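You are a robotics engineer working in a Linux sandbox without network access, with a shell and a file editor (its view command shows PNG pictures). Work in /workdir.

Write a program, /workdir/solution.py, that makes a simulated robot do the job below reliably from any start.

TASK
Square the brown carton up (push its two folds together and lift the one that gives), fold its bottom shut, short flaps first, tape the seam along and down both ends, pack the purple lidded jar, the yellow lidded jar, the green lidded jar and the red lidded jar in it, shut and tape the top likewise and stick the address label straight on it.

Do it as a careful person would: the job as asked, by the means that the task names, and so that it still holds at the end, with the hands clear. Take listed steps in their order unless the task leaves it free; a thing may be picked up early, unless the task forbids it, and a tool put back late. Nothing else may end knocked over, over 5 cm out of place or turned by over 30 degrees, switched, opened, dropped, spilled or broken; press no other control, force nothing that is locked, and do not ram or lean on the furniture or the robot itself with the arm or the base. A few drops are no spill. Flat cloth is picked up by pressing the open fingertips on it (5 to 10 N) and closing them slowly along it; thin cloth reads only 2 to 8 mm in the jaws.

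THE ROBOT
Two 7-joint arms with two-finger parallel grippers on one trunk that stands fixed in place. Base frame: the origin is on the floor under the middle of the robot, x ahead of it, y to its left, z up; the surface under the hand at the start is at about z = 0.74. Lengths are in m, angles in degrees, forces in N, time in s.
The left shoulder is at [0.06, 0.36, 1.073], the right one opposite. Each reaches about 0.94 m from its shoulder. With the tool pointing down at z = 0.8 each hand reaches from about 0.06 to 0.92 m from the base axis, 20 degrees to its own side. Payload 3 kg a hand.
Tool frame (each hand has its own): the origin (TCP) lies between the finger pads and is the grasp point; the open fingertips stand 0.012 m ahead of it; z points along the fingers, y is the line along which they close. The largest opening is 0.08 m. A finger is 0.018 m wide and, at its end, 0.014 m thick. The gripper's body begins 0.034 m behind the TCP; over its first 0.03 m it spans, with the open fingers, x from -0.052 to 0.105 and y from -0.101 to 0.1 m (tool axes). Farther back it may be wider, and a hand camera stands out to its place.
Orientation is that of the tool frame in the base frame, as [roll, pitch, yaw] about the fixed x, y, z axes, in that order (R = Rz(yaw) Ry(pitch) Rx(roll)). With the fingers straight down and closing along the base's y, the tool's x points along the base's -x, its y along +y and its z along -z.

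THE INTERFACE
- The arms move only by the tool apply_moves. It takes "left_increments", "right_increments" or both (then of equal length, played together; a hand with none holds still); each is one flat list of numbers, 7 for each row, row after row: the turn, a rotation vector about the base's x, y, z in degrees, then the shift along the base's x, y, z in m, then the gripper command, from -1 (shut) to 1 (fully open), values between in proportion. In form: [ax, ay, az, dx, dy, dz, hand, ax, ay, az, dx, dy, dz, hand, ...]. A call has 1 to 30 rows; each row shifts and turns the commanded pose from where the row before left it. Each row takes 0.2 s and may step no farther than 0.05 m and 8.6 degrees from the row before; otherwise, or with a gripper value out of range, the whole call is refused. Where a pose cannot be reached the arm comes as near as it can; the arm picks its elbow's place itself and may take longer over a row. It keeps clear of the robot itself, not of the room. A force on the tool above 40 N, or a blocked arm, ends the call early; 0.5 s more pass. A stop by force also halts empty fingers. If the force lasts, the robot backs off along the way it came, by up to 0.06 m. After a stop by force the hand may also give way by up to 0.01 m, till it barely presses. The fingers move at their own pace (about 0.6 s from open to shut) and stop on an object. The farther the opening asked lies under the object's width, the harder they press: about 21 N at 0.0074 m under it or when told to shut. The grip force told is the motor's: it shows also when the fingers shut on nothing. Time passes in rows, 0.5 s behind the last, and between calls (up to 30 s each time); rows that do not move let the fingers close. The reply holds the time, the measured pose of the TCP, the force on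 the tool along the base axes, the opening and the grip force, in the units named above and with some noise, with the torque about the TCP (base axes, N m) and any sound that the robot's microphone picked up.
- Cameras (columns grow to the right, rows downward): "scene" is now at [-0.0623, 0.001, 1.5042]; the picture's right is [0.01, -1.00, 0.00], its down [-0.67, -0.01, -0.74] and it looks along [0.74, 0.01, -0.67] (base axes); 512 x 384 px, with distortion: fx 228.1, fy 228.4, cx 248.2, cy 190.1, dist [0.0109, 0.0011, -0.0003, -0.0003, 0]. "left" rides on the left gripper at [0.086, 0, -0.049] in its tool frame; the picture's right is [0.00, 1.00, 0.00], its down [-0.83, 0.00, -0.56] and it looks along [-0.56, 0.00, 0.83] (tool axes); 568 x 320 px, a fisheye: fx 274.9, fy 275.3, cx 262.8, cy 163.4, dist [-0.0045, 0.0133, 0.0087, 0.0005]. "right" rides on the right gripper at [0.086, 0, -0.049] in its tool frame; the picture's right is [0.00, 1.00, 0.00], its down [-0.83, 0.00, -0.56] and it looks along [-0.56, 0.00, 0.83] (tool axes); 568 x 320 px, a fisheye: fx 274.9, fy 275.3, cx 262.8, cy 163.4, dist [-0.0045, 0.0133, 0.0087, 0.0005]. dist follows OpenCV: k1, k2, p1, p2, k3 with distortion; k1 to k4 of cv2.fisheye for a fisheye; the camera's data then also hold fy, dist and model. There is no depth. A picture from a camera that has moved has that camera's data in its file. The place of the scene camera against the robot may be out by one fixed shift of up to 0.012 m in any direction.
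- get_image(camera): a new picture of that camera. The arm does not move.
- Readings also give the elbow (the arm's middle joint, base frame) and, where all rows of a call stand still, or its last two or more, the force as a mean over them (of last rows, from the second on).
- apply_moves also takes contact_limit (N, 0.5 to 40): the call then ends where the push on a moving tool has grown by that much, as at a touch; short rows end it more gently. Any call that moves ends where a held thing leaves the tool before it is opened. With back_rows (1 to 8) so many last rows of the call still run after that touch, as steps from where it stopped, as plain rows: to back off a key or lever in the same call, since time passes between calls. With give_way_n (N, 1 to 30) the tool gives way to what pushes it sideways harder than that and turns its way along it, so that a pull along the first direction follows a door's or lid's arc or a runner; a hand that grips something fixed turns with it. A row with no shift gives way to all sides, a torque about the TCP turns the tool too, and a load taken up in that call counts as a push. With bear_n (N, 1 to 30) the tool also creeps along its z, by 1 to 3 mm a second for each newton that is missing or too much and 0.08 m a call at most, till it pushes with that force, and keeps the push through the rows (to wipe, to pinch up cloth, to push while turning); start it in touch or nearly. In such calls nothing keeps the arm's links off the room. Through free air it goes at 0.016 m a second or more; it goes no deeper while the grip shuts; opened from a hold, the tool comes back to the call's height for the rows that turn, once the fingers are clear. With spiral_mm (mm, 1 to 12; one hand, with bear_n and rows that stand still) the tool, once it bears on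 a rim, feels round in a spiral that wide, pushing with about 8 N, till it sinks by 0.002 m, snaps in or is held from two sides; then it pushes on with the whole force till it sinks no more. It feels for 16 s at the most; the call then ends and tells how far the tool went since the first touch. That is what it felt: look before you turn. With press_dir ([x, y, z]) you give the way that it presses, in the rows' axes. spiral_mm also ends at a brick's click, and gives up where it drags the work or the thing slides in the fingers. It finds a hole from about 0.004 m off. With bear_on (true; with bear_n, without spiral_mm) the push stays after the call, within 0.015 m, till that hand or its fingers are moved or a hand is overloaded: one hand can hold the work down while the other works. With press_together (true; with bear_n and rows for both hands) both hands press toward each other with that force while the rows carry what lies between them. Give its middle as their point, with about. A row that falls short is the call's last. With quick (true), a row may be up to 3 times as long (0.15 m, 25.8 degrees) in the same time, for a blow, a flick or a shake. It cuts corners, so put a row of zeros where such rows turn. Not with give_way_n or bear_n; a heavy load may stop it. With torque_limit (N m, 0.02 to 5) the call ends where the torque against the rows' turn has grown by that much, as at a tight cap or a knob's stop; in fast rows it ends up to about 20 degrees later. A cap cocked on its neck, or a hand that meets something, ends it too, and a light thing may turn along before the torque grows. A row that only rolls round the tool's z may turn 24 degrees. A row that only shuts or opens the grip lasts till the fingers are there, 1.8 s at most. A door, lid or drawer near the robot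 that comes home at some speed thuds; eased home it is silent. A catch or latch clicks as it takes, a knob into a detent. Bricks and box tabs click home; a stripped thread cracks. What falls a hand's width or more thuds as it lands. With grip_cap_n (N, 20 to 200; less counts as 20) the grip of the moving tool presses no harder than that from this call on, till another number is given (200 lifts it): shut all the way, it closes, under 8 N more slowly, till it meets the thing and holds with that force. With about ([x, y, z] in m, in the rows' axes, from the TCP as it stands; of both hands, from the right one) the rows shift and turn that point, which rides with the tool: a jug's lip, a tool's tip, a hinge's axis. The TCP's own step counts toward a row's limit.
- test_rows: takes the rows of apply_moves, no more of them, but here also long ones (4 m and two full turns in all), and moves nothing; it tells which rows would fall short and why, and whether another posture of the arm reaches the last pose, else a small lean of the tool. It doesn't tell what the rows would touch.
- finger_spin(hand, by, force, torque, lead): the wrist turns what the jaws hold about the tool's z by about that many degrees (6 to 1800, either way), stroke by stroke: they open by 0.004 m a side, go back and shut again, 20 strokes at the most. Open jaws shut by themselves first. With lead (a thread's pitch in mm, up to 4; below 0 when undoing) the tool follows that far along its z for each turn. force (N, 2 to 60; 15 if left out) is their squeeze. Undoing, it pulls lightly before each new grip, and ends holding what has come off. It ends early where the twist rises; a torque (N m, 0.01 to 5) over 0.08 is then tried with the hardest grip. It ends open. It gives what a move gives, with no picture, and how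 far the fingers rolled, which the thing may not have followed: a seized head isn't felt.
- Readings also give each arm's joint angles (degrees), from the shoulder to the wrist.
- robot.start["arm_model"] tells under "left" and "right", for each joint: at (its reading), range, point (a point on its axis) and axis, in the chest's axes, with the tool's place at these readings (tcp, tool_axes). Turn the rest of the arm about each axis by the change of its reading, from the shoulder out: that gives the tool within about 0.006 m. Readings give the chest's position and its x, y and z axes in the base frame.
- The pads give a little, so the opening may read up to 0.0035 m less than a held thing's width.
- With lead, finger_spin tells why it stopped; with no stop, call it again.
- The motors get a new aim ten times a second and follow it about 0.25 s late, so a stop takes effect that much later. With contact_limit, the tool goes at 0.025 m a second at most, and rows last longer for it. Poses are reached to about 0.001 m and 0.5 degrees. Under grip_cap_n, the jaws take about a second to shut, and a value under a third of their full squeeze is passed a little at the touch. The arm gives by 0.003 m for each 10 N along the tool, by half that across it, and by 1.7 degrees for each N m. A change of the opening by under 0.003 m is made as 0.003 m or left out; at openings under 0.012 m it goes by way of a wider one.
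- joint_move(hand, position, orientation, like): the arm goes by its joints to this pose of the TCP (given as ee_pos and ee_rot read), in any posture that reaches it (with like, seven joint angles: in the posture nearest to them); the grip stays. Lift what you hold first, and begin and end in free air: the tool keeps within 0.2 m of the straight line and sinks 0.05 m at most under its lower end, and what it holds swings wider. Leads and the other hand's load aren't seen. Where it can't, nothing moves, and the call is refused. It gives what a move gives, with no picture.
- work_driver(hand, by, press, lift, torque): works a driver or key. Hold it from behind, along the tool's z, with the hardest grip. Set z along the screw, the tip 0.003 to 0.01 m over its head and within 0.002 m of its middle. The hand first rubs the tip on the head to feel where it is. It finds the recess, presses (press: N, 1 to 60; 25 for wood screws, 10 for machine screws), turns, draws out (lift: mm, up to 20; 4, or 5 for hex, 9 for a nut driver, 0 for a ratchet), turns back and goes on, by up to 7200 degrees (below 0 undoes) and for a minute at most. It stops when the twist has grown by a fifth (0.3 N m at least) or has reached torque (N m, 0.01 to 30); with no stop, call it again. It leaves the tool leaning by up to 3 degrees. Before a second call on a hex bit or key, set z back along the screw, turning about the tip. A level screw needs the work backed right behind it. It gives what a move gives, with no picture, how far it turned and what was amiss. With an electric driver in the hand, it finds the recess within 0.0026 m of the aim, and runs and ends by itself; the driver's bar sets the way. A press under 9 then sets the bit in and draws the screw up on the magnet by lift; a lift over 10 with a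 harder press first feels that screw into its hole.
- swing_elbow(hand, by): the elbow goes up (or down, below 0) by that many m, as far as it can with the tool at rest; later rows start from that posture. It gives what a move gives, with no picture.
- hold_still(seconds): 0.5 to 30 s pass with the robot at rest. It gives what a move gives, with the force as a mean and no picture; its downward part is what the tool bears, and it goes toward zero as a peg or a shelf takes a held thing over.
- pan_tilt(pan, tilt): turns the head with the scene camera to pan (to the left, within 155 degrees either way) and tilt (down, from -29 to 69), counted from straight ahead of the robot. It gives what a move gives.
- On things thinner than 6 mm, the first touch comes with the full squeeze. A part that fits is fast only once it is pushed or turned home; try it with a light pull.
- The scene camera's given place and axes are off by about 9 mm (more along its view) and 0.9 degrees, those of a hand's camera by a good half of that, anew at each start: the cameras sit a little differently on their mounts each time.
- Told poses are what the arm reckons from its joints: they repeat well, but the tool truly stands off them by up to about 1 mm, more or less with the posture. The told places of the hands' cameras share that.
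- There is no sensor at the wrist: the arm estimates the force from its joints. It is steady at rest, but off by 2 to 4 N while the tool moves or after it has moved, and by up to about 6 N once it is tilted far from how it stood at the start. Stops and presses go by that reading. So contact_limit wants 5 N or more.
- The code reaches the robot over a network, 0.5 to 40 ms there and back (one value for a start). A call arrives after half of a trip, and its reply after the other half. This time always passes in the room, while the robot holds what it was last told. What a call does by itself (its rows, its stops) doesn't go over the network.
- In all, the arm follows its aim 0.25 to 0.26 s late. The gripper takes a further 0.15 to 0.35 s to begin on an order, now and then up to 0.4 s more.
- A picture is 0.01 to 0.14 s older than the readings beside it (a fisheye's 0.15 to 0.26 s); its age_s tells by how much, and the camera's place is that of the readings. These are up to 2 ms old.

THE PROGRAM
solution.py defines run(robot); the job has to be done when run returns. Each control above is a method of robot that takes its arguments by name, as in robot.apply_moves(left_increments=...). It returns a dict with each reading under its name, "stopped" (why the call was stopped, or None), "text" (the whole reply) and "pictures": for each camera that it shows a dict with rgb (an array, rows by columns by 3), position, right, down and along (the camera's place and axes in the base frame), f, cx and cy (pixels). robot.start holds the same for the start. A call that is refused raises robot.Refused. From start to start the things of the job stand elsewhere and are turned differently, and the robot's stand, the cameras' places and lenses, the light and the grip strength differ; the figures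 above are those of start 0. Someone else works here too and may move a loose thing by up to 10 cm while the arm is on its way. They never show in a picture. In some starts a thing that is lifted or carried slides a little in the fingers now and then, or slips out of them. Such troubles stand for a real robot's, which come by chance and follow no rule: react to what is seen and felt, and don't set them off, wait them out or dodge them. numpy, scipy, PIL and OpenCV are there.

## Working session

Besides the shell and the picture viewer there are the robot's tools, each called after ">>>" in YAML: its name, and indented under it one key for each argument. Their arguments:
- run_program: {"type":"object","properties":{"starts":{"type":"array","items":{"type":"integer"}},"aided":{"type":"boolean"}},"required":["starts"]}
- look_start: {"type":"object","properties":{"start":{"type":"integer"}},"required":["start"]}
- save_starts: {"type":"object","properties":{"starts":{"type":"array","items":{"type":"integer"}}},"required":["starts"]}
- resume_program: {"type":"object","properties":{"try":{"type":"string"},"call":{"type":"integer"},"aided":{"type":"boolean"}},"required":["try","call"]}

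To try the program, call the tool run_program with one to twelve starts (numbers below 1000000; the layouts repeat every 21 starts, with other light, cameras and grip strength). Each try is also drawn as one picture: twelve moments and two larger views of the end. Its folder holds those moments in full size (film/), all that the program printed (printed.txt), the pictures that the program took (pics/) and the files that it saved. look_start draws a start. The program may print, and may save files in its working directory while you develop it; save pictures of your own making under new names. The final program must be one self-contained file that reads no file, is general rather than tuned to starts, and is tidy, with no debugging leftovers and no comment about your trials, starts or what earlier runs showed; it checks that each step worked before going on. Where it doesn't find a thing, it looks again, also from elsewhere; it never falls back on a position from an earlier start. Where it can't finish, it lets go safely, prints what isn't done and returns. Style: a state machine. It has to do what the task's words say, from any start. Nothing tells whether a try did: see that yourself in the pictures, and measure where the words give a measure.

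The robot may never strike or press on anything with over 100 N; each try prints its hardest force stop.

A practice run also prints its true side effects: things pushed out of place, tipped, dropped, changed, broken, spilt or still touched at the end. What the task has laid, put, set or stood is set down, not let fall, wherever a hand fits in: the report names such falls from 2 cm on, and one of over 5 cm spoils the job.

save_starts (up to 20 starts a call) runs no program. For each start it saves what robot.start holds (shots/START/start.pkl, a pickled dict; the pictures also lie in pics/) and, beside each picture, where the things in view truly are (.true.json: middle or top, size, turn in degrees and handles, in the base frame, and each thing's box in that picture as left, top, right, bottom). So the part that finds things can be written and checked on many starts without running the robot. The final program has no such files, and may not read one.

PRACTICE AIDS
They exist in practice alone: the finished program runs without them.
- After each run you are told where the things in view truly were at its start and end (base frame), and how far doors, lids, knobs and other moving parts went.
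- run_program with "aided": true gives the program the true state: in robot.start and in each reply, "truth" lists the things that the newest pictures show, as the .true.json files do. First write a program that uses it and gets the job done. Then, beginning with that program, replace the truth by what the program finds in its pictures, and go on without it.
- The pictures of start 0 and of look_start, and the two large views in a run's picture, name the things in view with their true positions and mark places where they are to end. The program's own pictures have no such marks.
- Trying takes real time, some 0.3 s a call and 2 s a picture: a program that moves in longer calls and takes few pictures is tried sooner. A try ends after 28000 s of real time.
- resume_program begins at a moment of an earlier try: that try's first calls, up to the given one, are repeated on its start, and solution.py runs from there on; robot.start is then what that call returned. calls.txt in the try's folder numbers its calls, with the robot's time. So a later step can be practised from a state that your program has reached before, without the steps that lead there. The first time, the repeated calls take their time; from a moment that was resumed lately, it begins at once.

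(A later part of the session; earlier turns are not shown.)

```bash
cd /workdir && sed -n 470,918p src/c_job.py
```

```text
        return level(place, TABLE + clearance + (gun @ (GUN_HOLD - GUN_NOSE))[2]), gun @ GUN_TOOL

    def on_handle(self, gun):
        return self.tipped(gun.at(GUN_HOLD), gun.yaw, 0, 0)

    def nose_down(self, place, clearance):
        return self.tipped(place, self.carton.yaw - 90, 90, clearance)

    def tipping(self, place, yaw):
        """The path from lying to hanging, on which the gun stays close above the table."""
        return [self.tipped(place, between(yaw, self.carton.yaw - 90, share), 90 * share, 0.03)
                for share in np.linspace(0, 1, 9)]

    def gun_seated(self):
        return self.eyes.handle_seated(self.eyes.glance("right"))

    def check_seat(self):
        if not self.gun_seated():
            raise Setback("the tape gun has slid in the fingers")

    def grasp_gun(self, name, hold, tool, width=HANDLE[1]):
        self.arms.go(right=(hold - 0.05 * tool[:, 2], tool))
        if not self.arms.go(right=(hold,), step=0.015, contact_limit=10):
            raise Setback("the fingers have met something above the handle")
        self.gun_astray = True
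        self.grasp(name, "right", width)

    def take_gun(self):
        arms = self.arms
        for _ in range(3):
            gun = self.find_gun()
            if gun.quarters or abs(gun.pitch) > 5:
                break
            hold, tool = self.on_handle(gun)
            arms.go(right=(hold - 0.14 * tool[:, 2], tool, opening(0.05)))
            gun = self.eyes.gun_again(self.eyes.shoot("right"), gun)
            if gun is not None:
                self.gun_home, self.jut = self.gun_home or gun, 0.0
                self.grasp_gun("tape gun", *self.on_handle(gun))
                arms.go(right=self.tipping(hold, gun.yaw))
                return "carry_gun"
        self.gun_astray = self.gun_home is not None
        raise Setback("the tape gun does not lie ready")

    def carry_gun(self):
        """Takes the hanging gun, just above the label feeder, round the carton's far corner."""
        arms, over_feeder = self.arms, FEEDER_TOP + 0.015 - TABLE
        arms.go(right=self.nose_down(arms.aim["right"][0], over_feeder))
        self.check_seat()
        arms.go(right=[self.nose_down(self.carton.at(AT_WALL + 0.055, v, 0), over_feeder) for v in (-0.15, -0.04)]
                + [self.roller_at(AT_WALL + 0.012, -0.05, 5)])
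        return "tape_far_end"

    def roller_at(self, u, z, tilt, twist=0.0):
        """The tool's pose that has the gun's roller there on the seam, its handle tilted toward +u."""
        carton = self.carton
        gun = frame(-carton.v, -(Z * cosd(tilt) + carton.u * sind(tilt)))
        return carton.at(u, 0, z) + gun @ (GUN_HOLD - GUN_ROLLER - self.jut * X), gun @ GUN_TOOL @ rot(Z, twist)

    def roll(self, *places, step=0.005, turn=3):
        self.arms.go(right=[self.roller_at(*place) for place in places], step=step, turn=turn)

    def roll_on_lid(self, *places):
        """Rolls under a steady push; the hand's height then tells how far the gun has slid in the fingers."""
        arms, path = self.arms, [self.roller_at(u, ROLLER_RADIUS, tilt) for u, tilt in places]
        arms.bear_down("right", path, max(1.0, ROLLER_PUSH + GUN_WEIGHT + self.hanging), step=0.005, turn=3)
        rise = (arms.aim["right"][0] - path[-1][0])[2] / cosd(places[-1][1])
        if self.jut + rise < -0.025:
            raise Setback("the lid is not under the roller")
        self.jut += rise

    def tape_far_end(self):
        """Starts the tape on the far wall; twisting the handle in the jaws is what presses the roller on."""
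        arms = self.arms
        twist = max(6.0, 17 - 1.1 * (arms.reading["right_gripper_force"] - 21))
        for more in (0, 6):
            self.check_seat()
            self.roll((AT_WALL - 0.003, -0.05, 5), (AT_WALL - 0.003, -0.05, 5, twist + more))
            arms.sounds.clear()
            self.roll((AT_WALL - 0.003, -0.002, 5, twist + more + 7))
            if arms.heard("rip"):
                break
            self.roll((AT_WALL + 0.003, -0.002, 5), (AT_WALL + 0.003, -0.045, 5))
        else:
            raise Setback("the tape does not stick")
        self.roll((AT_WALL - 0.003, 0.016, 5), (AT_WALL - 0.005, 0.036, 5), step=0.012, turn=6)
        self.check_seat()
        self.roll((0.088, 0.036, 3), step=0.012)
        self.jut, self.hanging = 0.036 - ROLLER_RADIUS, arms.force("right")[2]
        return "tape_seam"

    def tape_seam(self):
        """Halfway, the tape holds the flaps, and the left hand goes aside to hold the carton by its rim."""
        arms, carton = self.arms, self.carton
        carton.shut, carton.flaps = True, dict.fromkeys(FLAPS, 90.0)
        self.roll_on_lid(*[(0.088, 3)] * 12)
        self.roll_on_lid((0.02, 3))
        tool = leaning(carton.v, 40)
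        rim = carton.at(0.02, 0.055, 0) - tool @ vec(FINGER_HALF, 0, TIP)
        arms.go(left=arms.shifted("left", 0.02 * Z), step=0.01)
        arms.go(left=[arms.shifted("left", 0.05 * Z), (carton.at(-0.1, 0.12, 0.08), rot(Z, -45) @ arms.aim["left"][1]),
                      (rim + 0.05 * Z + 0.04 * carton.v, tool, opening(0.05)), (rim + 0.008 * Z,)])
        self.press_down("left", 22, 0.035)
        self.roll_on_lid((-0.02, -4), (-0.055, -14))
        self.roll_on_lid((-0.082, -23))
        return "tape_near_end"

    def tape_near_end(self):
        """Rolls down the near wall, pressing till the jaws just give."""
        arms, carton = self.arms, self.carton
        depth, tilt = -0.008, -84
        self.roll((-0.094, 0.009, -28), (-0.106, 0.014, -42), (depth - AT_WALL, 0.008, -62),
                  (depth - AT_WALL, -0.008, tilt), step=0.016, turn=5)
        gap, rest = arms.gap("right"), arms.force("right") @ carton.u
        for z in (-0.008, -0.019, -0.03, -0.041, -0.052):
            self.roll((depth - AT_WALL, z, tilt))
            while depth < 0.02 and arms.gap("right") < gap + 0.001:
                push = rest - arms.force("right") @ carton.u
                if push > ROLLER_PUSH - 1:
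                    break
                depth += 0.004 if push < 2 else 0.002
                self.roll((depth - AT_WALL, z, tilt))
        return "lay_gun"

    def lay_gun(self):
        """Draws the gun aside, which parts the tape, and rolls it onto its plate on the short way to its place."""
        arms, carton, home = self.arms, self.carton, self.gun_home
        hold, _ = self.on_handle(home)
        way = ((carton.at(-AT_WALL - 0.21, -0.165, 0), 0.108, carton.yaw + 12, 90),
               (vec(self.edge - 0.06, -0.3, 0), 0.09, home.yaw / 2, 60),
               (home.at(GUN_HOLD - 0.11 * X), 0.065, home.yaw, 20), (hold, 0.056, home.yaw, 0))
        arms.go(right=[self.roller_at(-AT_WALL - 0.015, -0.052, -84)]
                + [(level(place, TABLE + z), rot(Z, yaw) @ rot(X, roll) @ GUN_TOOL) for place, z, yaw, roll in way])
        self.set_down(hold)
        arms.go(left=arms.shifted("left", 0.02 * Z), right=(hold + 0.02 * Z,), step=0.01)
        arms.go(left=(carton.at(0, 0.16, 0.14), leaning(carton.v, 10)), right=(hold + 0.08 * Z,))
        return "seize_gun"

    def return_gun(self):
        """A gun that has slid in the fingers hangs too low to be laid down by its handle."""
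        arms, home = self.arms, self.gun_home
        hold, _ = self.on_handle(home)
        if self.gun_seated() and arms.go(right=self.nose_down(arms.aim["right"][0], 0.03), contact_limit=6):
            arms.go(right=self.tipping(hold, home.yaw)[::-1])
            self.set_down(hold)
            arms.go(right=(hold + 0.08 * Z,))
            return "seize_gun"
        start, here = self.trail()[0], arms.aim["right"][0]
        way = np.linspace(level(here, max(here[2], start[2])), start - 0.13 * X, 9)
        arms.go(right=[(place, tool) for place, (_, tool) in zip(way, self.tipping(hold, 0)[::-1])], step=0.015, turn=4)
        return "trail_gun"

    def trail(self):
        return [level(self.gun_home.at(GUN_TAIL) + ahead * X, TABLE + z) for ahead, z in TRAIL]

    def trail_gun(self):
        """Lays down a gun that hangs from its handle's end: the hand backs away, and the nose stays behind."""
        arms, (*path, end) = self.arms, self.trail()
        arms.go(right=[(place,) for place in (*path, end + 0.02 * Z)], step=0.01)
        self.set_down(end)
        arms.go(right=(end + 0.08 * Z,))
        return "seize_gun"

    def seize_gun(self):
        """Takes the gun up by its handle, however it lies, unless it lies where it was found."""
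        arms, home = self.arms, self.gun_home
        self.gun = gun = self.find_gun()
        if gun.quarters == 0 and abs(gun.pitch) < 5 and gun.near(home, 0.025, 10):
            self.gun_astray = False
            return "take_stock"
        flip = gun.quarters == 2 and gun.near(home, 0.05, 20)
        hold = gun.at(GUN_TAIL if flip else GUN_WAIST)
        gun.yaw = np.clip(gun.yaw, -122, 192)       # the closing jaws turn the gun by the rest

        def stretch(tool):
            return max(UPRIGHT_REACH, np.linalg.norm((hold - WRIST * tool[:, 2] - SHOULDER["right"])[:2]))

        tool = min((rot(Z, gun.yaw) @ rot(Y, max(0, gun.pitch) + lean) @ DOWN for lean in range(-16, 21, 4)),
                   key=stretch)
        arms.go(right=self.turning(between(hold, SHOULDER["right"], 0.15), OVERHEAD, 0, gun.yaw))
        arms.go(right=(hold - 0.12 * tool[:, 2], tool, opening(0.06)))
        self.grasp_gun("stray gun", level(hold, max(hold[2], TABLE + 0.02)), tool, HANDLE[1 + gun.quarters % 2])
        return "flip_gun" if flip else "bring_gun"

    @staticmethod
    def turning(place, z, yaw, last_yaw, lean=0.0):
        return [(level(place, z), rot(Z, turn) @ rot(Y, -lean) @ DOWN) for turn in np.linspace(yaw, last_yaw, 4)]

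    def bring_gun(self):
        """Lowers the gun onto its place; one that stood on edge is tilted there, so that it sinks onto its plate."""
        arms, home, quarters = self.arms, self.gun_home, self.gun.quarters
        here, place = arms.aim["right"][0], home.at(GUN_WAIST)
        height = max(here[2], OVERHEAD if self.carton.locate(here)[1] > -0.2 else 0.93)
        arms.go(right=[(level(between(here, SHOULDER["right"], 0.05), height),), (level(place, height),)], step=0.025)
        arms.go(right=self.turning(place, height, self.gun.yaw, home.yaw, GUN_DROOP), turn=5)
        tool, rest = arms.aim["right"][1], 0.0
        if quarters % 2:
            tool, rest = rot(heading(home.yaw), -35 * quarters) @ tool, 0.035 - 0.015 * quarters
        arms.go(right=(place + (rest + 0.09) * Z, tool), step=0.02)
        self.set_down(place + rest * Z)
        arms.go(right=arms.shifted("right", -0.1 * tool[:, 2]), step=0.01)
        return "seize_gun"

    def flip_gun(self):
        """Raises a gun that lies on its roll till it hangs, and turns it about, to lay it down on its other side."""
        arms, (start, *path) = self.arms, self.trail()
        arms.go(right=[(place,) for place in path[-3::-1]], step=0.015)
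        arms.go(right=self.turning(between(start, path[0], 0.8), start[2], self.gun.yaw, 180), step=0.015)
        arms.go(right=[(None, rot(Y, 10) @ frame(-Z, X)), (start, rot(Y, -20) @ frame(-Z, X))], step=0.015, turn=4)
        return "trail_gun"

    def check_tape(self):
        """The tape has to lie along the whole seam and down both end walls."""
        arms, carton, eyes = self.arms, self.carton, self.eyes

        def over_end(hand, aside):
            end = -SIDE[hand]
            return carton.at(end * 0.135, SIDE[hand] * aside, 0.1), leaning(end * carton.u, of(hand, (10, -5)))

        shares = [eyes.taped(eyes.latest, carton, (carton.at(-0.09, 0, 0), carton.at(0.09, 0, 0)), Z)]
        arms.both(lambda h: [over_end(h, 0.13), over_end(h, 0.03)])
        views = eyes.shoot(*HANDS)
        arms.both(lambda h: over_end(h, 0.13))
        for end in (-1, 1):
            u = end * (HALF_LENGTH + CARD / 2)
            shares.append(eyes.taped(views, carton, (carton.at(u, 0, -0.008), carton.at(u, 0, -0.042)), end * carton.u))
        self.taped = min(shares) > 0.9
        if self.taped:
            return "take_stock"
        self.hover(*HANDS)
        return "hold_shut"

    # ---- turning over

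    def turn_over(self):
        """Clasps the long walls between both hands and rolls the carton onto its bottom."""
        arms, carton, goal = self.arms, self.carton, self.on_work_spot(upright=True)

        def clasp(height, place, roll, pitch, slack):
            """Both hands' poses; their fingertips grip only while they meet the wall nearly square."""
            across, poses = place.v, {}
            reach = HALF_WIDTH + CARD / 2 + TIP * cosd(pitch) + FINGER_HALF * abs(sind(pitch)) + slack
            for hand in HANDS:
                outward = SIDE[hand] * across
                tool = rot(across, roll) @ frame(-outward * cosd(pitch) - Z * sind(pitch), -Z)
                poses[hand] = (level(place.lid, height) + reach * outward, tool)
            return poses

        def through(*stages, **options):
            arms.both(lambda h: [clasp(*stage)[h] for stage in stages], **options)

        low, high, squeeze = 0.846, 0.93, -0.006
        rest = TABLE + carton.lid[2] - low + 0.003
        for hand in HANDS:
            arms.move(hand, (carton.at(-0.03, SIDE[hand] * 0.2, 0.14), leaning(-carton.u, 0), OPEN))
            arms.swing(hand, *clasp(0.97, carton, 0, 30, 0.08)[hand], CLASP_POSTURE[hand])
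        through((high, carton, 0, 20, 0.03), (low, carton, 0, 11, 0.012))
        through((low, carton, 0, 11, squeeze), step=0.004)
        through((low + 0.02, carton, 0, 11, squeeze), step=0.006)
        through((high, goal, 0, 8, squeeze), step=0.015, turn=3)
        through(*[(high, goal, roll, 8 - 16 * roll / 180, squeeze) for roll in range(5, 181, 5)], turn=5.1)
        through((rest + 0.015, goal, 180, -11, squeeze), step=0.015)
        through((rest, goal, 180, -11, squeeze), step=0.004)
        through((rest, goal, 180, -11, 0.01), step=0.004)
        through((rest + 0.03, goal, 180, -30, 0.03), (rest + 0.16, goal, 180, -35, 0.1))
        self.carton, self.taped = goal, False
        for hand in HANDS:
            arms.swing(hand, goal.at(-0.03, SIDE[hand] * 0.2, 0.17), leaning(-goal.u, 0), PLAIN_POSTURE[hand])
        return "take_stock"

    # ---- packing

    def unpacked(self):
        return [colour for colour in JARS if colour not in self.packed]

    def find_jar(self, colour, finder):
        return self.scan(f"{colour} jar", lambda views: finder(views, colour, *JAR_AREA), "left", JAR_VIEWS)

    @staticmethod
    def on_lid(lid):
        """The hand tips forward where the jar is too far for it upright."""
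        away = level(lid - SHOULDER["left"], 0)
        tip = math.degrees(math.asin(np.clip((np.linalg.norm(away) - UPRIGHT_REACH) / WRIST, 0, 0.6)))
        return lid + (TIP - JAR_PINCH) * Z, leaning(-unit(away), tip)

    def take_jar(self):
        arms, (colour, *others) = self.arms, self.unpacked()
        arms.go(right=RIGHT_ASIDE)
        try:
            lid = self.find_jar(colour, self.eyes.jar)
        except Setback:
            return "raise_jar"
        neighbours = [self.eyes.jar(self.eyes.latest, other, *JAR_AREA) for other in others]
        for _ in range(3):
            hold, tool = self.on_lid(lid)
            arms.go(left=(hold + 0.06 * Z, tool, opening(0.068)))
            lid = self.eyes.jar(self.eyes.shoot("left"), colour, lid, 0.12)
            if lid is None:
                return "raise_jar"
            if np.linalg.norm(self.on_lid(lid)[0] - hold) < 0.012:
                break
        hold, tool = self.on_lid(lid)
        arms.go(left=(hold + 0.025 * Z, tool), step=0.015)
        if not arms.go(left=(hold,), step=0.005, contact_limit=8):
            raise Setback("the fingers have met something above the lid")
        self.jar_foot = tool.T @ (lid - JAR_HEIGHT * Z - hold)
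        self.grasp(f"{colour} jar", "left", 2 * LID_RADIUS)
        self.carry_jar(hold, neighbours)
        return "put_jar"

    def packing_pose(self, u, v, foot):
        """The tool's pose that has the held jar's foot there; the camera keeps off the flap next to the jar's place."""
        tool = leaning(-np.sign(JAR_PLACES[self.unpacked()[0]][1]) * self.carton.v, 0)
        return level(self.carton.at(u, v, 0), foot) - tool @ self.jar_foot, tool

    def carry_jar(self, hold, neighbours):
        """Brings the jar up to the carton's side; it stays low unless another jar is in its way."""
        goal = self.packing_pose(-0.02, 0.27, TABLE + 0.025)
        way = np.linspace(hold, goal[0], 20)
        if any(lid is None or np.linalg.norm((way - lid)[:, :2], axis=1).min() < 2 * LID_RADIUS + 0.012
               for lid in neighbours):
            self.arms.go(left=(hold + (JAR_HEIGHT + 0.025) * Z,), step=0.025)
            goal = self.packing_pose(-0.02, 0.27, BOARD_TOP + JAR_HEIGHT + 0.015)
        self.arms.go(left=goal, step=0.025)

    def put_jar(self):
        arms, carton, (u, v) = self.arms, self.carton, JAR_PLACES[self.unpacked()[0]]
        over_flap = carton.lid[2] + FLAP * cosd(carton.flaps["left"]) + 0.016
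        place, _ = self.packing_pose(u, v, TABLE + 2 * CARD)
        arms.go(left=[self.packing_pose(*point) for point in
                      ((u, 0.21, over_flap), (u, 0.09, over_flap), (u, v, carton.lid[2] + 0.016))])
        if not arms.go(left=(place + 0.016 * Z,), step=0.005, contact_limit=12):
            raise Setback("the jar has met something on its way into the carton")
        self.set_down(place)
        arms.go(left=(place + 0.05 * Z,), step=0.01)
        arms.go(left=[(level(place, 0.96),), (carton.at(-0.03, 0.06, 0.14), DOWN)])
        return "take_stock"

    def raise_jar(self):
        """Takes a jar that lies on its side by its lid."""
        arms, colour = self.arms, self.unpacked()[0]

        def on_jar(middle, yaw):
            turn = np.clip((yaw + 215) % 360 - 215, -200, 130)      # the closing jaws turn the jar by the rest
            return self.turning(middle - LID_HOLD * heading(yaw), middle[2] + 0.001, 0, turn, LID_LEAN)

        middle, yaw = self.find_jar(colour, self.eyes.fallen_jar)
        path = on_jar(middle, yaw)
        arms.go(left=[(place + 0.22 * Z, tool) for place, tool in path] + [(path[-1][0] + 0.12 * Z,)])
        seen = self.eyes.fallen_jar(self.eyes.shoot("left"), colour, middle, 0.08)
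        if seen is None:
            raise Setback(f"the {colour} jar is no longer where it lay")
        hold, tool = on_jar(*seen)[-1]
        arms.go(left=(hold + 0.06 * Z, tool))
        if not arms.go(left=(hold,), step=0.005, contact_limit=8):
            raise Setback("the fingers have met something beside the fallen jar")
        self.grasp("fallen jar", "left", 2 * LID_RADIUS)
        return "stand_jar"

    def stand_jar(self):
        """Stands the jar in front of the board, with the hand coming in from the side."""
        arms, place = self.arms, vec(self.edge + 0.065, 0.22, TABLE + JAR_HEIGHT / 2 + LID_HOLD)
        tool = frame(heading(-70) * cosd(LID_LEAN) - Z * sind(LID_LEAN), Z)
        arms.go(left=(level(arms.aim["left"][0], 0.92),), step=0.025)
        arms.swing("left", level(place, 0.92), tool, JAR_POSTURE)
        arms.go(left=(place + 0.015 * Z,), step=0.015)
        self.set_down(place)
        arms.go(left=[(place - 0.05 * tool[:, 2], tool, OPEN), (level(place - 0.05 * tool[:, 2], 0.95),)], step=0.015)
        arms.swing("left", vec(0.6, 0.25, 1.0), DOWN, PLAIN_POSTURE["left"])
        return "take_jar"

    # ---- labelling

    def fetch_label(self):
        """Pinches the label's overhanging end and peels it off the feeder."""
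        arms = self.arms
        middle, yaw = self.scan("label", lambda views: self.eyes.label(views, *LABEL_AREA, 0, 40), "right", LABEL_VIEWS)
        ahead = heading(yaw)
        tool = frame(ahead * cosd(42) - Z * sind(42), -heading(yaw + 90))

        def tips(x, z):
            return middle + (x + LABEL_PINCH - LABEL_LENGTH / 2) * ahead + z * Z - TIP * tool[:, 2], tool

        arms.go(left=(self.carton.at(0, 0.2, 0.14),), right=(vec(0.6, -0.33, 1.0), rot(Z, 90) @ DOWN, opening(0.03)))
        arms.swing("right", *tips(-0.06, 0.13), LABEL_POSTURE)
        arms.go(right=tips(-0.04, 0.07))
        seen = self.eyes.label(self.eyes.shoot("right"), middle, 0.012, yaw, 4)
        if seen is None:
            raise Setback("the label is no longer where it was")
        middle = seen[0]
        arms.go(right=tips(-0.035, 0), step=0.02)
        arms.go(right=tips(0, 0), step=0.008)
        arms.set_grip("right", opening(0.016))
        arms.go(right=[tips(0.002, 0.01), tips(0.006, 0.02)], step=0.005)
        arms.set_grip("right", SHUT)
        arms.go(right=[tips(*place) for place in ((0.01, 0.04), (0.015, 0.07), (0, 0.11), (-0.03, 0.15))], step=0.008)
        if arms.gap("right") < 0.0001:
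            raise Setback("the label is not between the fingers")
        return "lay_label"

    def lay_label(self):
        """Touches the hanging end down and rolls the label onto the lid; the left hand keeps it there."""
        arms, carton = self.arms, self.carton
        tool = frame(carton.u * cosd(35) - Z * sind(35), -carton.v)
        end = LABEL_PLACE[0] + LABEL_LENGTH / 2

        def tips(back, z):
            return carton.at(end - back, LABEL_PLACE[1], z) - TIP * tool[:, 2], tool

        arms.go(right=tips(0.068, 0.13))
        arms.go(right=[tips(*place) for place in ((0.068, 0.07), (0.082, 0.05), (0.092, 0.03), (0.0965, 0.017))],
                step=0.004)
        press = rot(carton.u, -12) @ frame(-Z, carton.u)
        arms.go(left=[(carton.at(0.06, 0.14, 0.08), press, SHUT), (carton.at(end, LABEL_PLACE[1], 0.05),),
                      (carton.at(end - 0.013, LABEL_PLACE[1], 0.018),)])
        self.press_down("left", 8, 0.015)
        arms.set_grip("right", opening(0.014))
        arms.go(right=[tips(0.105, 0.019), tips(0.12, 0.02), tips(0.15, 0.03)], step=0.003)
        arms.go(left=arms.shifted("left", 0.05 * Z), right=tips(0.2, 0.12))
        arms.go(left=[(carton.at(0.03, 0.14, 0.12),), (carton.at(-0.03, 0.2, 0.14), leaning(carton.v, 5), OPEN)])
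        return "smooth_label"

    def smooth_label(self):
        arms, carton = self.arms, self.carton
        tool = leaning(-carton.u, 0)
        arms.swing("right", carton.at(-0.06, -0.05, 0.14), tool, PLAIN_POSTURE["right"])
        for gap in (0.004, 0.042):
            path = []
            for u in LABEL_PLACE[0] + np.linspace(1, -1, 7) * (LABEL_LENGTH / 2 - 0.008):
                path += [(carton.at(u, LABEL_PLACE[1], z), tool, opening(gap)) for z in (0.018, 0.005, 0.005, 0.018)]
            arms.go(right=(carton.at(0, LABEL_PLACE[1], 0.04), tool, opening(gap)))
            arms.go(right=path, step=0.005)
        return "check_label"

    def check_label(self):
        carton = self.hover(*HANDS)
        seen = self.eyes.label(self.eyes.latest, carton.at(*LABEL_PLACE, 0), 0.04, carton.yaw, 40)
        if seen is None:
            raise Setback("the label is not on the lid")
        self.labelled = abs(seen[1] - carton.yaw) < 5
        return "stand_clear" if self.labelled else "give_up"

    def stand_clear(self):
        self.arms.both(lambda h: (vec(0.5, SIDE[h] * 0.3, OVERHEAD), DOWN, OPEN))
        return "done"


def run(robot):
    Job(robot).work()
```

```bash
cd /workdir && cat src/b_see.py | head -300
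```

```text
# ---------------------------------------------------------------- pictures


HUES = {"purple": (295, 25), "yellow": (54, 8), "green": (125, 30), "red": (4, 10)}     # middle and spread


class View:
    """A hand camera's picture; `mount` is the shift and the turn by which the camera sits off its told place."""

    def __init__(self, picture, mount):
        self.rgb = np.ascontiguousarray(picture["rgb"])
        self.lens = np.array([[picture["f"], 0, picture["cx"]], [0, picture["fy"], picture["cy"]], [0, 0, 1]])
        self.bend = vec(*picture["dist"])
        axes = np.column_stack([picture[axis] for axis in ("right", "down", "along")])
        self.told = vec(*picture["position"]), Rotation.from_matrix(axes).as_matrix()
        self.remount(mount)

    def remount(self, mount):
        position, axes = self.told
        self.eye = position + axes @ mount[:3]
        self.axes = axes @ Rotation.from_rotvec(mount[3:]).as_matrix()

    def px(self, points):
        seen = (points - self.eye) @ self.axes
        aside = np.hypot(seen[..., 0], seen[..., 1]) + 1e-9
        angle = np.arctan2(aside, seen[..., 2])
        scale = angle * np.polyval([*self.bend[::-1], 1], np.minimum(angle, 1.4) ** 2) / aside
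        return seen[..., :2] * scale[..., None] * np.diag(self.lens)[:2] + self.lens[:2, 2]

    def on(self, pixels, z):
        """Where the rays through these pixels meet the level z."""
        plain = cv2.fisheye.undistortPoints(np.reshape(pixels, (-1, 1, 2)).astype(float), self.lens, self.bend)
        rays = np.column_stack([plain[:, 0], np.ones(len(plain))]) @ self.axes.T
        return self.eye + rays * (z - self.eye[2]) / rays[:, 2:]

    def sample(self, image, points, outside=0.0):
        return pick(image, self.px(points), outside)

    def shows(self, points):
        pixels = self.px(points)
        return ((pixels > 4) & (pixels < vec(*self.rgb.shape[1::-1]) - 5)).all(axis=-1)

    def ridges(self):
        """The picture's edges, thinned, as their clearness times the cosine and sine of twice their normal's angle."""
        lab = blurred(cv2.cvtColor(self.rgb.astype(np.float32) / 255, cv2.COLOR_RGB2Lab), 0.8)
        across, down = (cv2.Scharr(lab, -1, *order) / 32 for order in ((1, 0), (0, 1)))
        double = blurred(np.dstack([(across ** 2 - down ** 2).sum(axis=2), 2 * (across * down).sum(axis=2)]), 0.7)
        power, angle = cv2.cartToPolar(double[..., 0], double[..., 1])
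        normal = np.dstack([np.cos(angle / 2), np.sin(angle / 2)])
        pixels = np.dstack(np.meshgrid(*map(np.arange, power.shape[::-1])))
        crest = (power >= pick(power, pixels + normal)) & (power > pick(power, pixels - normal))
        return double * (crest / (power + max(1.5, 4 * np.median(power))))[..., None]

    @functools.lru_cache(8)
    def edges(self, width):
        spread = blurred(self.ridges, width) * (width * math.sqrt(2 * math.pi))
        return spread / np.maximum(1, np.linalg.norm(spread, axis=2, keepdims=True))

    @functools.lru_cache(8)
    def tint(self, colour):
        """How much each pixel is of this colour, from 0 to 1."""
        smooth = blurred(self.rgb.astype(np.float32) / 255, 1.0)
        hue, saturation, brightness = cv2.split(cv2.cvtColor(smooth, cv2.COLOR_RGB2HSV))
        if colour == "white":
            return np.clip(3 - saturation / 0.1, 0, 1) * (brightness > 0.5)
        middle, spread = HUES[colour]
        return np.exp(-0.5 * (((hue - middle + 180) % 360 - 180) / spread) ** 2) * np.clip(saturation / 0.12 - 1, 0, 1)

    def project(self, dashes):
        """The middles of short pieces of edge in the picture, and their normals."""
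        ends = self.px(dashes)
        along = ends[..., 1, :] - ends[..., 0, :]
        along /= np.linalg.norm(along, axis=-1, keepdims=True) + 1e-9
        return ends.mean(axis=-2), along[..., ::-1] * (-1, 1)

    def support(self, pixels, normals, width):
        """How clearly the picture has edges with these normals at these pixels, from -1 to 1."""
        found, x, y = pick(self.edges(width), pixels), normals[..., 0], normals[..., 1]
        return found[..., 0] * (x * x - y * y) + found[..., 1] * 2 * x * y


def pick(image, pixels, outside=0.0):
    table = np.reshape(pixels, (-1, pixels.shape[-2], 2)).astype(np.float32)
    values = cv2.remap(image, table, None, cv2.INTER_LINEAR, borderValue=(outside,) * 4)
    return values.reshape(pixels.shape[:-1] + image.shape[2:])


def blurred(image, width):
    return cv2.GaussianBlur(image, (0, 0), width)


def grid(corner, far_corner, pitch, z):
    x, y = (np.arange(a, b, pitch) for a, b in zip(corner, far_corner))
    return np.stack(np.broadcast_arrays(x[:, None], y[None, :], z), axis=-1)


def grain_matches(views, spots, reach):
    """Pairs of pixels that show the same spot of the table's grain, with how sharply each pair is fixed."""
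    half, plans, matches = 14, [], []
    for view in views:
        grey = np.log(view.rgb.astype(np.float32).sum(axis=2) + 10)
        plan = view.sample(grey, spots, np.nan)
        plan[np.linalg.norm(spots - view.eye, axis=2) > 0.55] = np.nan
        plans.append(blurred(plan, 0.8) - cv2.blur(np.nan_to_num(plan), (11, 11)))
    wide, pitch = half + reach, spots[1, 0, 0] - spots[0, 0, 0]
    for a, b in itertools.combinations(range(len(views)), 2):
        for i, j in itertools.product(*(range(wide, size - wide, half) for size in spots.shape[:2])):
            patch = plans[a][i - half:i + half, j - half:j + half]
            around = plans[b][i - wide:i + wide, j - wide:j + wide]
            if np.isnan(patch).any() or np.isnan(around).any():
                continue
            likeness = cv2.matchTemplate(around, patch, cv2.TM_CCOEFF_NORMED)
            m, n = np.unravel_index(likeness[1:-1, 1:-1].argmax(), (2 * reach - 1,) * 2)
            peak = likeness[m:m + 3, n:n + 3].astype(float)
            slope = vec(peak[2, 1] - peak[0, 1], peak[1, 2] - peak[1, 0]) / 2
            mixed = (peak[2, 0] + peak[0, 2] - peak[0, 0] - peak[2, 2]) / 4
            curve = np.array([[2 * peak[1, 1] - peak[0, 1] - peak[2, 1], mixed],
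                              [mixed, 2 * peak[1, 1] - peak[1, 0] - peak[1, 2]]])
            sharpness, ways = np.linalg.eigh(curve)
            if peak[1, 1] < 0.6 or peak[1, 1] < peak.max() or sharpness[0] <= 0:
                continue
            shift = vec(m, n) + 1 - reach + np.linalg.solve(curve + 0.005 * np.eye(2), slope)
            weight = (ways * np.sqrt(np.maximum(sharpness - 0.02, 0))).T
            matches.append((a, b, views[a].px(spots[i, j]), views[b].px(spots[i, j] + pitch * vec(*shift, 0)), weight))
    return [np.array(column) for column in zip(*matches)]


def find_mount(views, spots):
    """The camera's mount that makes its pictures of the table agree, and the misfits that remain."""
    mount = np.zeros(6)
    for reach, tolerances in ((12, (0.002, 0.0008, 0.0003)), (4, (0.0002,))):
        matches = grain_matches(views, spots, reach)
        if not matches:
            raise Setback("the table's grain does not show")
        first, second, here, there, weights = matches

        def misfit(trial):
            apart = np.zeros((len(weights), 3))
            for k, view in enumerate(views):
                view.remount(trial)
                for which, pixels, sign in ((first == k, here, 1), (second == k, there, -1)):
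                    if which.any():
                        apart[which] += sign * view.on(pixels[which], TABLE)
            return np.einsum("nij,nj->ni", weights, apart[:, :2]).ravel()

        for tolerance in tolerances:
            mount = least_squares(misfit, mount, loss="cauchy", f_scale=tolerance, x_scale=[1, 1, 1, 3, 3, 3]).x
        errors = np.abs(misfit(mount)).reshape(-1, 2).max(axis=1)
    return mount, errors


# ---------------------------------------------------------------- shapes


def dashed(corners, pitch=0.01):
    """Short pieces of edge along a line through the corners."""
    pieces = []
    for a, b in zip(corners, corners[1:]):
        count = max(1, round(float(np.linalg.norm(b - a)) / pitch + 0.01))
        shares = (np.arange(count)[:, None] + vec(0.4, 0.6)) / count
        pieces.append(a + shares[..., None] * (b - a))
    return np.concatenate(pieces)


def ring(middle, radius, count):
    angles = (np.arange(count)[:, None] + vec(0.4, 0.6)) * 2 * math.pi / count
    return middle + radius * np.stack([np.cos(angles), np.sin(angles), 0 * angles], axis=-1)


def oblong(half_x, half_y, z, pitch=0.01):
    return dashed([vec(i * half_x, j * half_y, z) for i, j in ((1, 1), (-1, 1), (-1, -1), (1, -1), (1, 1))], pitch)


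class Shape:
    """A thing's edges; they depend on its x, y and yaw and on further values, each known to within its `leeway`."""
    leeway = (0.02, 0.02, 10)

    def __init__(self, outline=None, colour=None, spots=None):
        self.outline, self.colour, self.spots = outline, colour, spots

    def dashes(self, values):
        return self.outline @ rot(Z, values[2]).T + level(values, 0)

    def unhidden(self, values, view):
        return np.ones(len(self.outline), bool)

    def visible(self, values, view):
        return view.shows(self.dashes(values)[:, 0]) & self.unhidden(values, view)

    def coloured(self, values, views, shifts=np.zeros((1, 3))):
        """How well the thing's colour shows where it should, from 0 to 1."""
        if self.colour is None:
            return np.ones(len(shifts))
        spots = self.spots @ rot(Z, values[2]).T + level(values, 0) + shifts[:, None]
        return np.max([view.sample(view.tint(self.colour), spots).mean(axis=1) for view in views], axis=0)

    def score(self, values, views):
        dashes = self.dashes(values)
        found = np.concatenate([view.support(*view.project(dashes), 1.2)[self.visible(values, view)] for view in views])
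        least = 0.8 * max(self.unhidden(values, view).sum() for view in views)
        return found.sum() / max(len(found), least) * min(1.0, 1.5 * self.coloured(values, views)[0])

    def search(self, values, views, reach, swing, pitch=0.004, turn=2.0, width=4.0):
        """The best of a lattice of places and headings around `values`."""
        steps = np.arange(-round(reach / pitch), round(reach / pitch) + 1) * pitch
        shifts = vec(*[(x, y, 0) for x in steps for y in steps])
        masks = [np.flatnonzero(self.unhidden(values, view)) for view in views]
        thin = 1 + sum(map(len, masks)) // 250
        best, best_values = -np.inf, None
        for more in np.arange(-round(swing / turn), round(swing / turn) + 1) * turn:
            trial = np.array(values, float)
            trial[2] += more
            dashes = self.dashes(trial)
            total = sum(view.support(*view.project(dashes[mask[::thin]] + shifts[:, None, None]), width).sum(axis=1)
                        for view, mask in zip(views, masks)) * self.coloured(trial, views, shifts)
            if total.max() > best:
                trial[:2] += shifts[total.argmax(), :2]
                best, best_values = total.max(), trial
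        return best_values

    def sweep(self, values, views, index, choices, trust=1.0):
        """The best of these choices for one value, judged by the edges that it moves; `trust` favours small changes."""
        step = np.eye(len(values))[index]
        moved = np.abs(self.dashes(values + step) - self.dashes(values)).max(axis=(1, 2)) > 5e-4

        def merit(trial):
            dashes = self.dashes(trial)[moved]
            found = np.concatenate([view.support(*view.project(dashes), 2.5)[self.visible(trial, view)[moved]]
                                    for view in views])
            weight = trust if abs(trial[index] - values[index]) < 15 else 1.0
            return max(0.1, (found - 0.15).sum()) * weight * self.coloured(trial, views)[0] ** 2

        return max((values + step * (choice - values[index]) for choice in choices), key=merit)

    def settle(self, values, views, windows=(4, 3, 2.2, 1.6, 1.2, 1.0, 1.0)):
        """Draws the shape onto the nearest edges in the pictures."""
        start, leeway = np.array(values, float), vec(*self.leeway)
        values, offsets = start.copy(), np.arange(-10, 10.1, 0.5)
        for window in windows:
            masks = [self.visible(values, view) for view in views]
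            nudged = np.array([self.dashes(values + 0.01 * step) for step in [0 * leeway, *np.diag(leeway)]])
            slopes, profiles = [], []
            for view, mask in zip(views, masks):
                if mask.any():
                    pixels, normals = view.project(nudged[:, mask])
                    slopes.append(((pixels[1:] - pixels[0]) * normals[0]).sum(axis=2).T / 0.01)
                    across = pixels[0, :, None] + offsets[:, None] * normals[0, :, None]
                    profiles.append(np.maximum(0, view.support(across, normals[0, :, None], 0.8)) ** 2)
            if not slopes:
                break
            slopes, profiles, change = np.concatenate(slopes), np.concatenate(profiles), 0 * leeway
            for _ in range(4):
                near = profiles * np.exp(-0.5 * ((offsets - (slopes @ change)[:, None]) / window) ** 2)
                mass = near.sum(axis=1) + 1e-9
                weighed = slopes.T * mass / (mass + 1)
                change = np.linalg.solve(weighed @ slopes + 30 * np.eye(len(leeway)),
                                         weighed @ (near @ offsets / mass) + 30 * (start - values) / leeway)
            values += change * leeway
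        return values


class Cardboard(Shape):
    """The carton's twelve plates."""
    LENGTH, WIDTH = 0.19, 0.14

    def tube(self, corner, upper, lower):
        """Middles, axes and half sizes of the plates; x runs along the long walls and z along the tube."""
        side, plates = heading(corner), []
        walls = ((side * self.WIDTH / 2, Y), (-side * self.WIDTH / 2, -Y),
                 (-X * self.LENGTH / 2, heading(corner + 90)), (X * self.LENGTH / 2, heading(corner - 90)))
        for k, (middle, outward) in enumerate(walls):
            middle, along = middle + outward * CARD / 2, vec(-outward[1], outward[0], 0)
            length, inset = (self.LENGTH, 0.0) if k < 2 else (self.WIDTH, CARD)
            plates.append((middle, (along, Z, outward), (length / 2, WALL / 2, CARD / 2)))
            for end, angle in ((Z, upper[k]), (-Z, lower)):
                way, normal = cosd(angle) * end - sind(angle) * outward, cosd(angle) * outward + sind(angle) * end
                plates.append((middle + (WALL / 2 - inset) * end + FLAP / 2 * way, (along, way, normal),
                               (length / 2 - CARD, FLAP / 2, CARD / 2)))
        return [np.array(part) for part in zip(*plates)]

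    def locate(self, start, views, least):
        """Looks near `start` first, and farther off unless the carton is plainly there."""
        found = []
        for lattice in ((0.024, 8), (0.15, 39, 0.006, 3.0, 6.0)):
            values = self.unfold(self.settle(self.search(start, views, *lattice), views), views)
            found.append((self.score(values, views), values))
            note("card", values, found[-1][0])
            if found[-1][0] > least and np.linalg.norm((values - start)[:2]) < 0.02 and abs(values[2] - start[2]) < 7:
                break
        score, values = max(found, key=lambda pair: pair[0])
        return values if score > least else None

    def dashes(self, values):
        middles, axes, halves = self.plates(values)
        if self.outline is None:
            self.outline = [np.concatenate([oblong(x, y, z, 0.014), oblong(x, y, -z, 0.014)]) for x, y, z in halves]
        return np.concatenate([own @ turn + middle for own, turn, middle in zip(self.outline, axes, middles)])
```

```bash
cd /workdir && sed -n 300,568p src/b_see.py
```

```text
        return np.concatenate([own @ turn + middle for own, turn, middle in zip(self.outline, axes, middles)])

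    def unhidden(self, values, view):
        points = self.dashes(values).mean(axis=1)
        middles, axes, halves = self.plates(values)
        eye = np.einsum("pij,pj->pi", axes, view.eye - middles)[:, None]
        rays = np.einsum("pij,nj->pni", axes, points - view.eye) + 1e-12
        faces = (np.array([halves, -halves])[:, :, None] * vec(0.99, 0.99, 0.9) - eye) / rays
        enters, leaves = faces.min(axis=0).max(axis=2), faces.max(axis=0).min(axis=2)
        return ~((enters < leaves) & (enters < 0.998)).any(axis=0)


class FlatShape(Cardboard):
    """Values: x, y, yaw and the angle by which the carton has opened."""
    leeway = (0.02, 0.02, 10, 10)

    def unfold(self, values, views):
        return self.settle(self.sweep(values, views, 3, range(1, 120, 2)), views)

    def plates(self, values):
        middles, axes, halves = self.tube(values[3], (0, 0, 0, 0), 0)
        turn = np.array([-Y, Z, -X]) @ rot(Z, values[2]).T
        return (middles + heading(values[3]) * self.WIDTH / 2) @ turn + level(values, TABLE + CARD), axes @ turn, halves


class StandingShape(Cardboard):
    """Values: x, y, yaw, skew and the angles of the upper flaps."""
    leeway = (0.02, 0.02, 10, 5, 30, 30, 30, 30)

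    def __init__(self, upright):
        super().__init__()
        self.upright = upright

    def unfold(self, values, views):
        """The long flaps' angles, and the short ones' unless the long ones hold them down."""
        for index in range(4, 8):
            if index >= 6 and min(values[4:6]) > FOLDED:
                values[index] = 88
            else:
                values = self.sweep(values, views, index, range(-100, 71, 2), 1.6)
        return self.settle(values, views)

    def plates(self, values):
        middles, axes, halves = self.tube(90 + values[3], values[4:], 90 if self.upright else 0)
        turn = rot(Z, values[2]).T
        height = TABLE + WALL / 2 + (CARD / 2 if self.upright else FLAP)
        return middles @ turn + level(values, height), axes @ turn, halves


class TapedShape(StandingShape):
    """The flaps are shut, and the tape hides the seam."""
    leeway = (0.02, 0.02, 10, 5, 0.01, 0.01, 0.01, 0.01)

    def unfold(self, values, views):
        return values

    def unhidden(self, values, view):
        aside = (self.dashes(values).mean(axis=1) - level(values, 0)) @ heading(values[2] + 90)
        return super().unhidden(values, view) & (np.abs(aside) > 0.01)


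def lid_shape(colour, top):
    return Shape(ring(top * Z, LID_RADIUS, 24), colour, ring(top * Z, 0.6 * LID_RADIUS, 8)[:, 0])


class FallenJarShape(Shape):
    """The jar on its side; its yaw is the heading of its foot."""

    def __init__(self, colour):
        axis, turn = (TABLE + LID_RADIUS) * Z, rot(Y, 90)
        rims = [ring(end * Z, radius, 24) @ turn.T
                for end, radius in ((-0.032, 0.025), (-0.021, 0.026), (0.031, 0.021))]
        sides = [dashed([vec(-0.032, y, 0), vec(0.026, y, 0)], 0.006) for y in (-0.026, 0.026)]
        band = ring(-0.027 * Z, LID_RADIUS, 16)[:, 0] @ turn.T
        super().__init__(np.concatenate([*(rim[rim[:, 0, 2] > 0.004] for rim in rims), *sides]) + axis,
                         colour, band[band[:, 2] > 0.012] + axis)

    def fit(self, views, guess, reach):
        """The score and the values of the best fit; the glass may lie to either side of the lid."""
        rough = self.search(level(guess, 0), views, reach, 180, 0.007, 20.0, 6.0)
        fits = [self.settle(self.search(start, views, 0.012, 20, 0.003, 4.0, 2.5), views)
                for start in (rough, rough - 0.054 * heading(rough[2]) + 180 * Z)]
        return max(((self.score(values, views), values) for values in fits), key=lambda pair: pair[0])


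def label_shape(z):
    return Shape(oblong(LABEL_LENGTH / 2, LABEL_WIDTH / 2, z), "white", oblong(0.048, 0.03, z, 0.03)[:, 0])


def redness(points, views):
    seen = [view.sample(view.tint("red"), points, np.nan) for view in views]
    return np.nansum(seen, axis=0) / np.maximum(np.isfinite(seen).sum(axis=0), min(2, len(views)))


class GunShape(Shape):
    """Values: the x, y and yaw of the handle's middle, its height, and the gun's pitch and roll."""

    def __init__(self, fallen):
        rims = [ring(level(middle, z), radius, count) for z in (0.025, -0.026) for middle, radius, count in
                ((GUN_ROLL, ROLL_RADIUS, 32), (GUN_ROLL, 0.037, 24), (GUN_ROLLER, 0.0115, 10))]
        handle = [oblong(*HANDLE[:2] / 2 - 0.001, z, 0.007) for z in (0.015, -0.015)]
        super().__init__(np.concatenate([*rims, *handle, dashed(GUN_PLATE)]), "red", np.linspace(-X, X, 6) * 0.05)
        self.leeway = (0.02, 0.02, 10, 0.02, 10, 20) if fallen else (0.02, 0.02, 10, 1e-5, 0.01, 0.01)
        self.rests = list(itertools.product(range(-24, 57, 8), range(0, 360, 90))) if fallen else [(0, 0)]

    @staticmethod
    def gun(values):
        return Gun(level(values, values[3]), values[2], *values[4:])

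    def dashes(self, values):
        gun = self.gun(values)
        return self.outline @ gun.turn.T + gun.handle

    def coloured(self, values, views, shifts=np.zeros((1, 3))):
        gun = self.gun(values)
        return redness(self.spots @ gun.turn.T + gun.handle + shifts[:, None], views).mean(axis=1)

    def unhidden(self, values, view):
        gun, inward = self.gun(values), np.cross(np.diff(GUN_PLATE, axis=0), Z)
        to_eye = np.outer(np.arange(0.004, 0.12, 0.003), unit(view.eye - gun.handle) @ gun.turn)
        sight = self.outline.mean(axis=1)[:, None] + to_eye
        in_handle = (np.abs(sight) < HANDLE / 2 - 0.0015).all(axis=2)
        in_roll = np.linalg.norm((sight - GUN_ROLL)[..., :2], axis=2) < ROLL_RADIUS - 0.001
        in_roll &= np.abs(sight[..., 2]) < 0.025
        in_plate = (sight @ inward.T > (GUN_PLATE[1:] * inward).sum(axis=1)).all(axis=2)
        in_plate &= np.abs(sight[..., 2] + 0.028) < 0.0016
        return ~(in_roll | in_handle | in_plate).any(axis=1)

    def trials(self, views):
        """Every way for the gun to rest on the table that has red where its handle is, and its support by edges."""
        for pitch, roll in self.rests:
            z = TABLE + 0.001 - self.dashes(vec(0, 0, 0, 0, pitch, roll))[..., 2].min()
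            spots = grid((0.42, -0.72), (1.05, 0.15), 0.008, z)
            places = spots[redness(spots, views) > 0.5] * (1, 1, 0)
            for yaw in range(0, 360, 8) if len(places) else ():
                values = vec(0, 0, yaw, z, pitch, roll)
                colour = self.coloured(values, views, places)
                reddest = np.argsort(-colour)[:12]
                if colour.max() > 0.55:
                    dashes = self.dashes(values) + places[reddest, None, None]
                    values[:2] = places[reddest[0], :2]
                    merit = colour[reddest] * sum(
                        view.support(*view.project(dashes[:, self.unhidden(values, view)][:, ::2]), 4.0).sum(axis=1)
                        for view in views)
                    values[:2] = places[reddest[merit.argmax()], :2]
                    yield merit.max(), values

    def locate(self, starts, views, least):
        settled = [self.settle(self.settle(values, views, (6, 5, 4, 3)), views) for values in starts]
        score, values = max(((self.score(values, views), values) for values in settled),
                            key=lambda pair: pair[0], default=(0, None))
        note("gun", values, score)
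        return self.gun(values) if score > least else None


class Eyes:
    """Finds the things in the hand cameras' pictures; each finder returns None where it sees none."""

    def __init__(self, arms):
        self.arms = arms
        self.mount = {h: np.zeros(6) for h in HANDS}
        self.latest = []

    def glance(self, hand):
        return View(self.arms.call("get_image", camera=hand)["pictures"][hand], self.mount[hand])

    def shoot(self, *hands):
        """Pictures from hands that have come to rest."""
        self.arms.wait(0.5)
        self.latest = [self.glance(hand) for hand in hands]
        return self.latest

    def calibrate(self, hand, views):
        """Learns from views of the table how the camera truly sits."""
        middle = np.mean([view.eye[1] for view in views])
        self.mount[hand], errors = find_mount(views, grid((0.55, middle - 0.3), (0.95, middle + 0.3), 0.0015, TABLE))
        return np.sum(errors < 0.0003) > 200

    @staticmethod
    def table_edge(views):
        spots = grid((0.45, -0.5), (0.7, 0.5), 0.001, TABLE)[:, ::10]
        steps = 0
        for view in views:
            lab = view.sample(cv2.cvtColor(view.rgb.astype(np.float32) / 255, cv2.COLOR_RGB2Lab), spots, np.nan)
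            steps += np.nansum(np.minimum(np.linalg.norm(lab[4:] - lab[:-4], axis=2), 20), axis=1)
        return float(spots[2 + np.argmax(steps), 0, 0])

    @staticmethod
    def flat(views, guess):
        shape, start = FlatShape(), vec(*guess.middle[:2], guess.yaw, guess.angle)
        values = shape.locate(start, views, 0.3)
        return None if values is None else Flat(values, values[2], values[3])

    @staticmethod
    def carton(views, guess):
        shape = (TapedShape if guess.shut else StandingShape)(guess.upright)
        start = vec(*guess.lid[:2], guess.yaw, guess.skew, *(guess.flaps[flap] for flap in FLAPS))
        values = shape.locate(start, views, 0.3)
        if values is None:
            return None
        return Carton(values, values[2], guess.upright, values[3], dict(zip(FLAPS, values[4:])), guess.shut)

    @staticmethod
    def taped(views, carton, strip, facing):
        """The share of a line on the carton that lies under tape, which is redder than the card beside it."""
        lines, leads = np.linspace(*strip, 16) + vec(-0.05, -0.008, 0.008, 0.05)[:, None, None] * carton.v, []
        for view in views:
            if (view.eye - strip[0]) @ facing > 0.03:
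                warmth = np.log((view.rgb[..., 0] + 5.0) / (view.rgb[..., 2] + 5.0)).astype(np.float32)
                rows = view.sample(blurred(warmth, 1.5), lines)
                leads.append(rows[1:3].min(axis=0) - rows[[0, 3]].mean(axis=0))
        note("tape", 0, np.max(leads, axis=0))
        return np.mean(np.max(leads, axis=0) > 0.2)

    @staticmethod
    def jar(views, colour, guess, reach, floors=(BOARD_TOP, TABLE)):
        """The middle of a standing jar's lid."""
        found = []
        for top in np.add(floors, JAR_HEIGHT):
            shape = lid_shape(colour, top)
            values = shape.settle(shape.search(level(guess, 0), views, reach, 0), views)
            found.append((shape.score(values, views), top, values))
        score, top, values = max(found, key=lambda item: item[:2])
        note("jar", values, [f[0] for f in found], shape.coloured(values, views))
        if score < 0.35 or score < 0.6 and score < FallenJarShape(colour).fit(views, values, 0.06)[0]:
            return None
        return level(values, top)

    @staticmethod
    def fallen_jar(views, colour, guess, reach):
        """The middle of a jar that lies on its side, and the heading of its foot."""
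        score, values = FallenJarShape(colour).fit(views, guess, reach)
        note("fallen", values, score)
        return (level(values, TABLE + LID_RADIUS), values[2]) if score > 0.35 else None

    def in_carton(self, views, colour, carton):
        """Whether the jar stands in the carton; one camera at least can see it there."""
        lids = (self.jar([view], colour, carton.lid, 0.08, (TABLE + 2 * CARD,)) for view in views)
        return any(lid is not None and carton.contains(lid) for lid in lids)

    @staticmethod
    def gun(views, fallen=False):
        """One view shows a gun that lies on its plate; it takes several to tell how else it may have fallen."""
        shape = GunShape(fallen)
        likeliest = sorted(shape.trials(views), key=lambda trial: -trial[0])[:8]
        return shape.locate([values for _, values in likeliest], views, 0.3 if fallen else 0.45)

    @staticmethod
    def gun_again(views, gun):
        return GunShape(False).locate([vec(*gun.handle[:2], gun.yaw, gun.handle[2], 0, 0)], views, 0.35)

    @staticmethod
    def handle_seated(view):
        """A gun that sits right in the fingers has its handle close before the lens."""
        covered = (view.rgb.max(axis=2) < 50) | (view.tint("red") > 0.5)
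        note("seat", 0, [covered.mean(), np.mean(view.rgb.max(axis=2) < 50)])
        return covered.mean() > 0.35

    @staticmethod
    def label(views, guess, reach, yaw, swing):
        """The middle and the heading of a label that lies level with `guess`."""
        shape = label_shape(guess[2])
        values = shape.settle(shape.search(vec(*guess[:2], yaw), views, reach, swing, turn=4.0), views)
        note("label", values, shape.score(values, views), shape.coloured(values, views))
        return (level(values, guess[2]), values[2]) if shape.score(values, views) > 0.45 else None


def note(*a):
    pass
```

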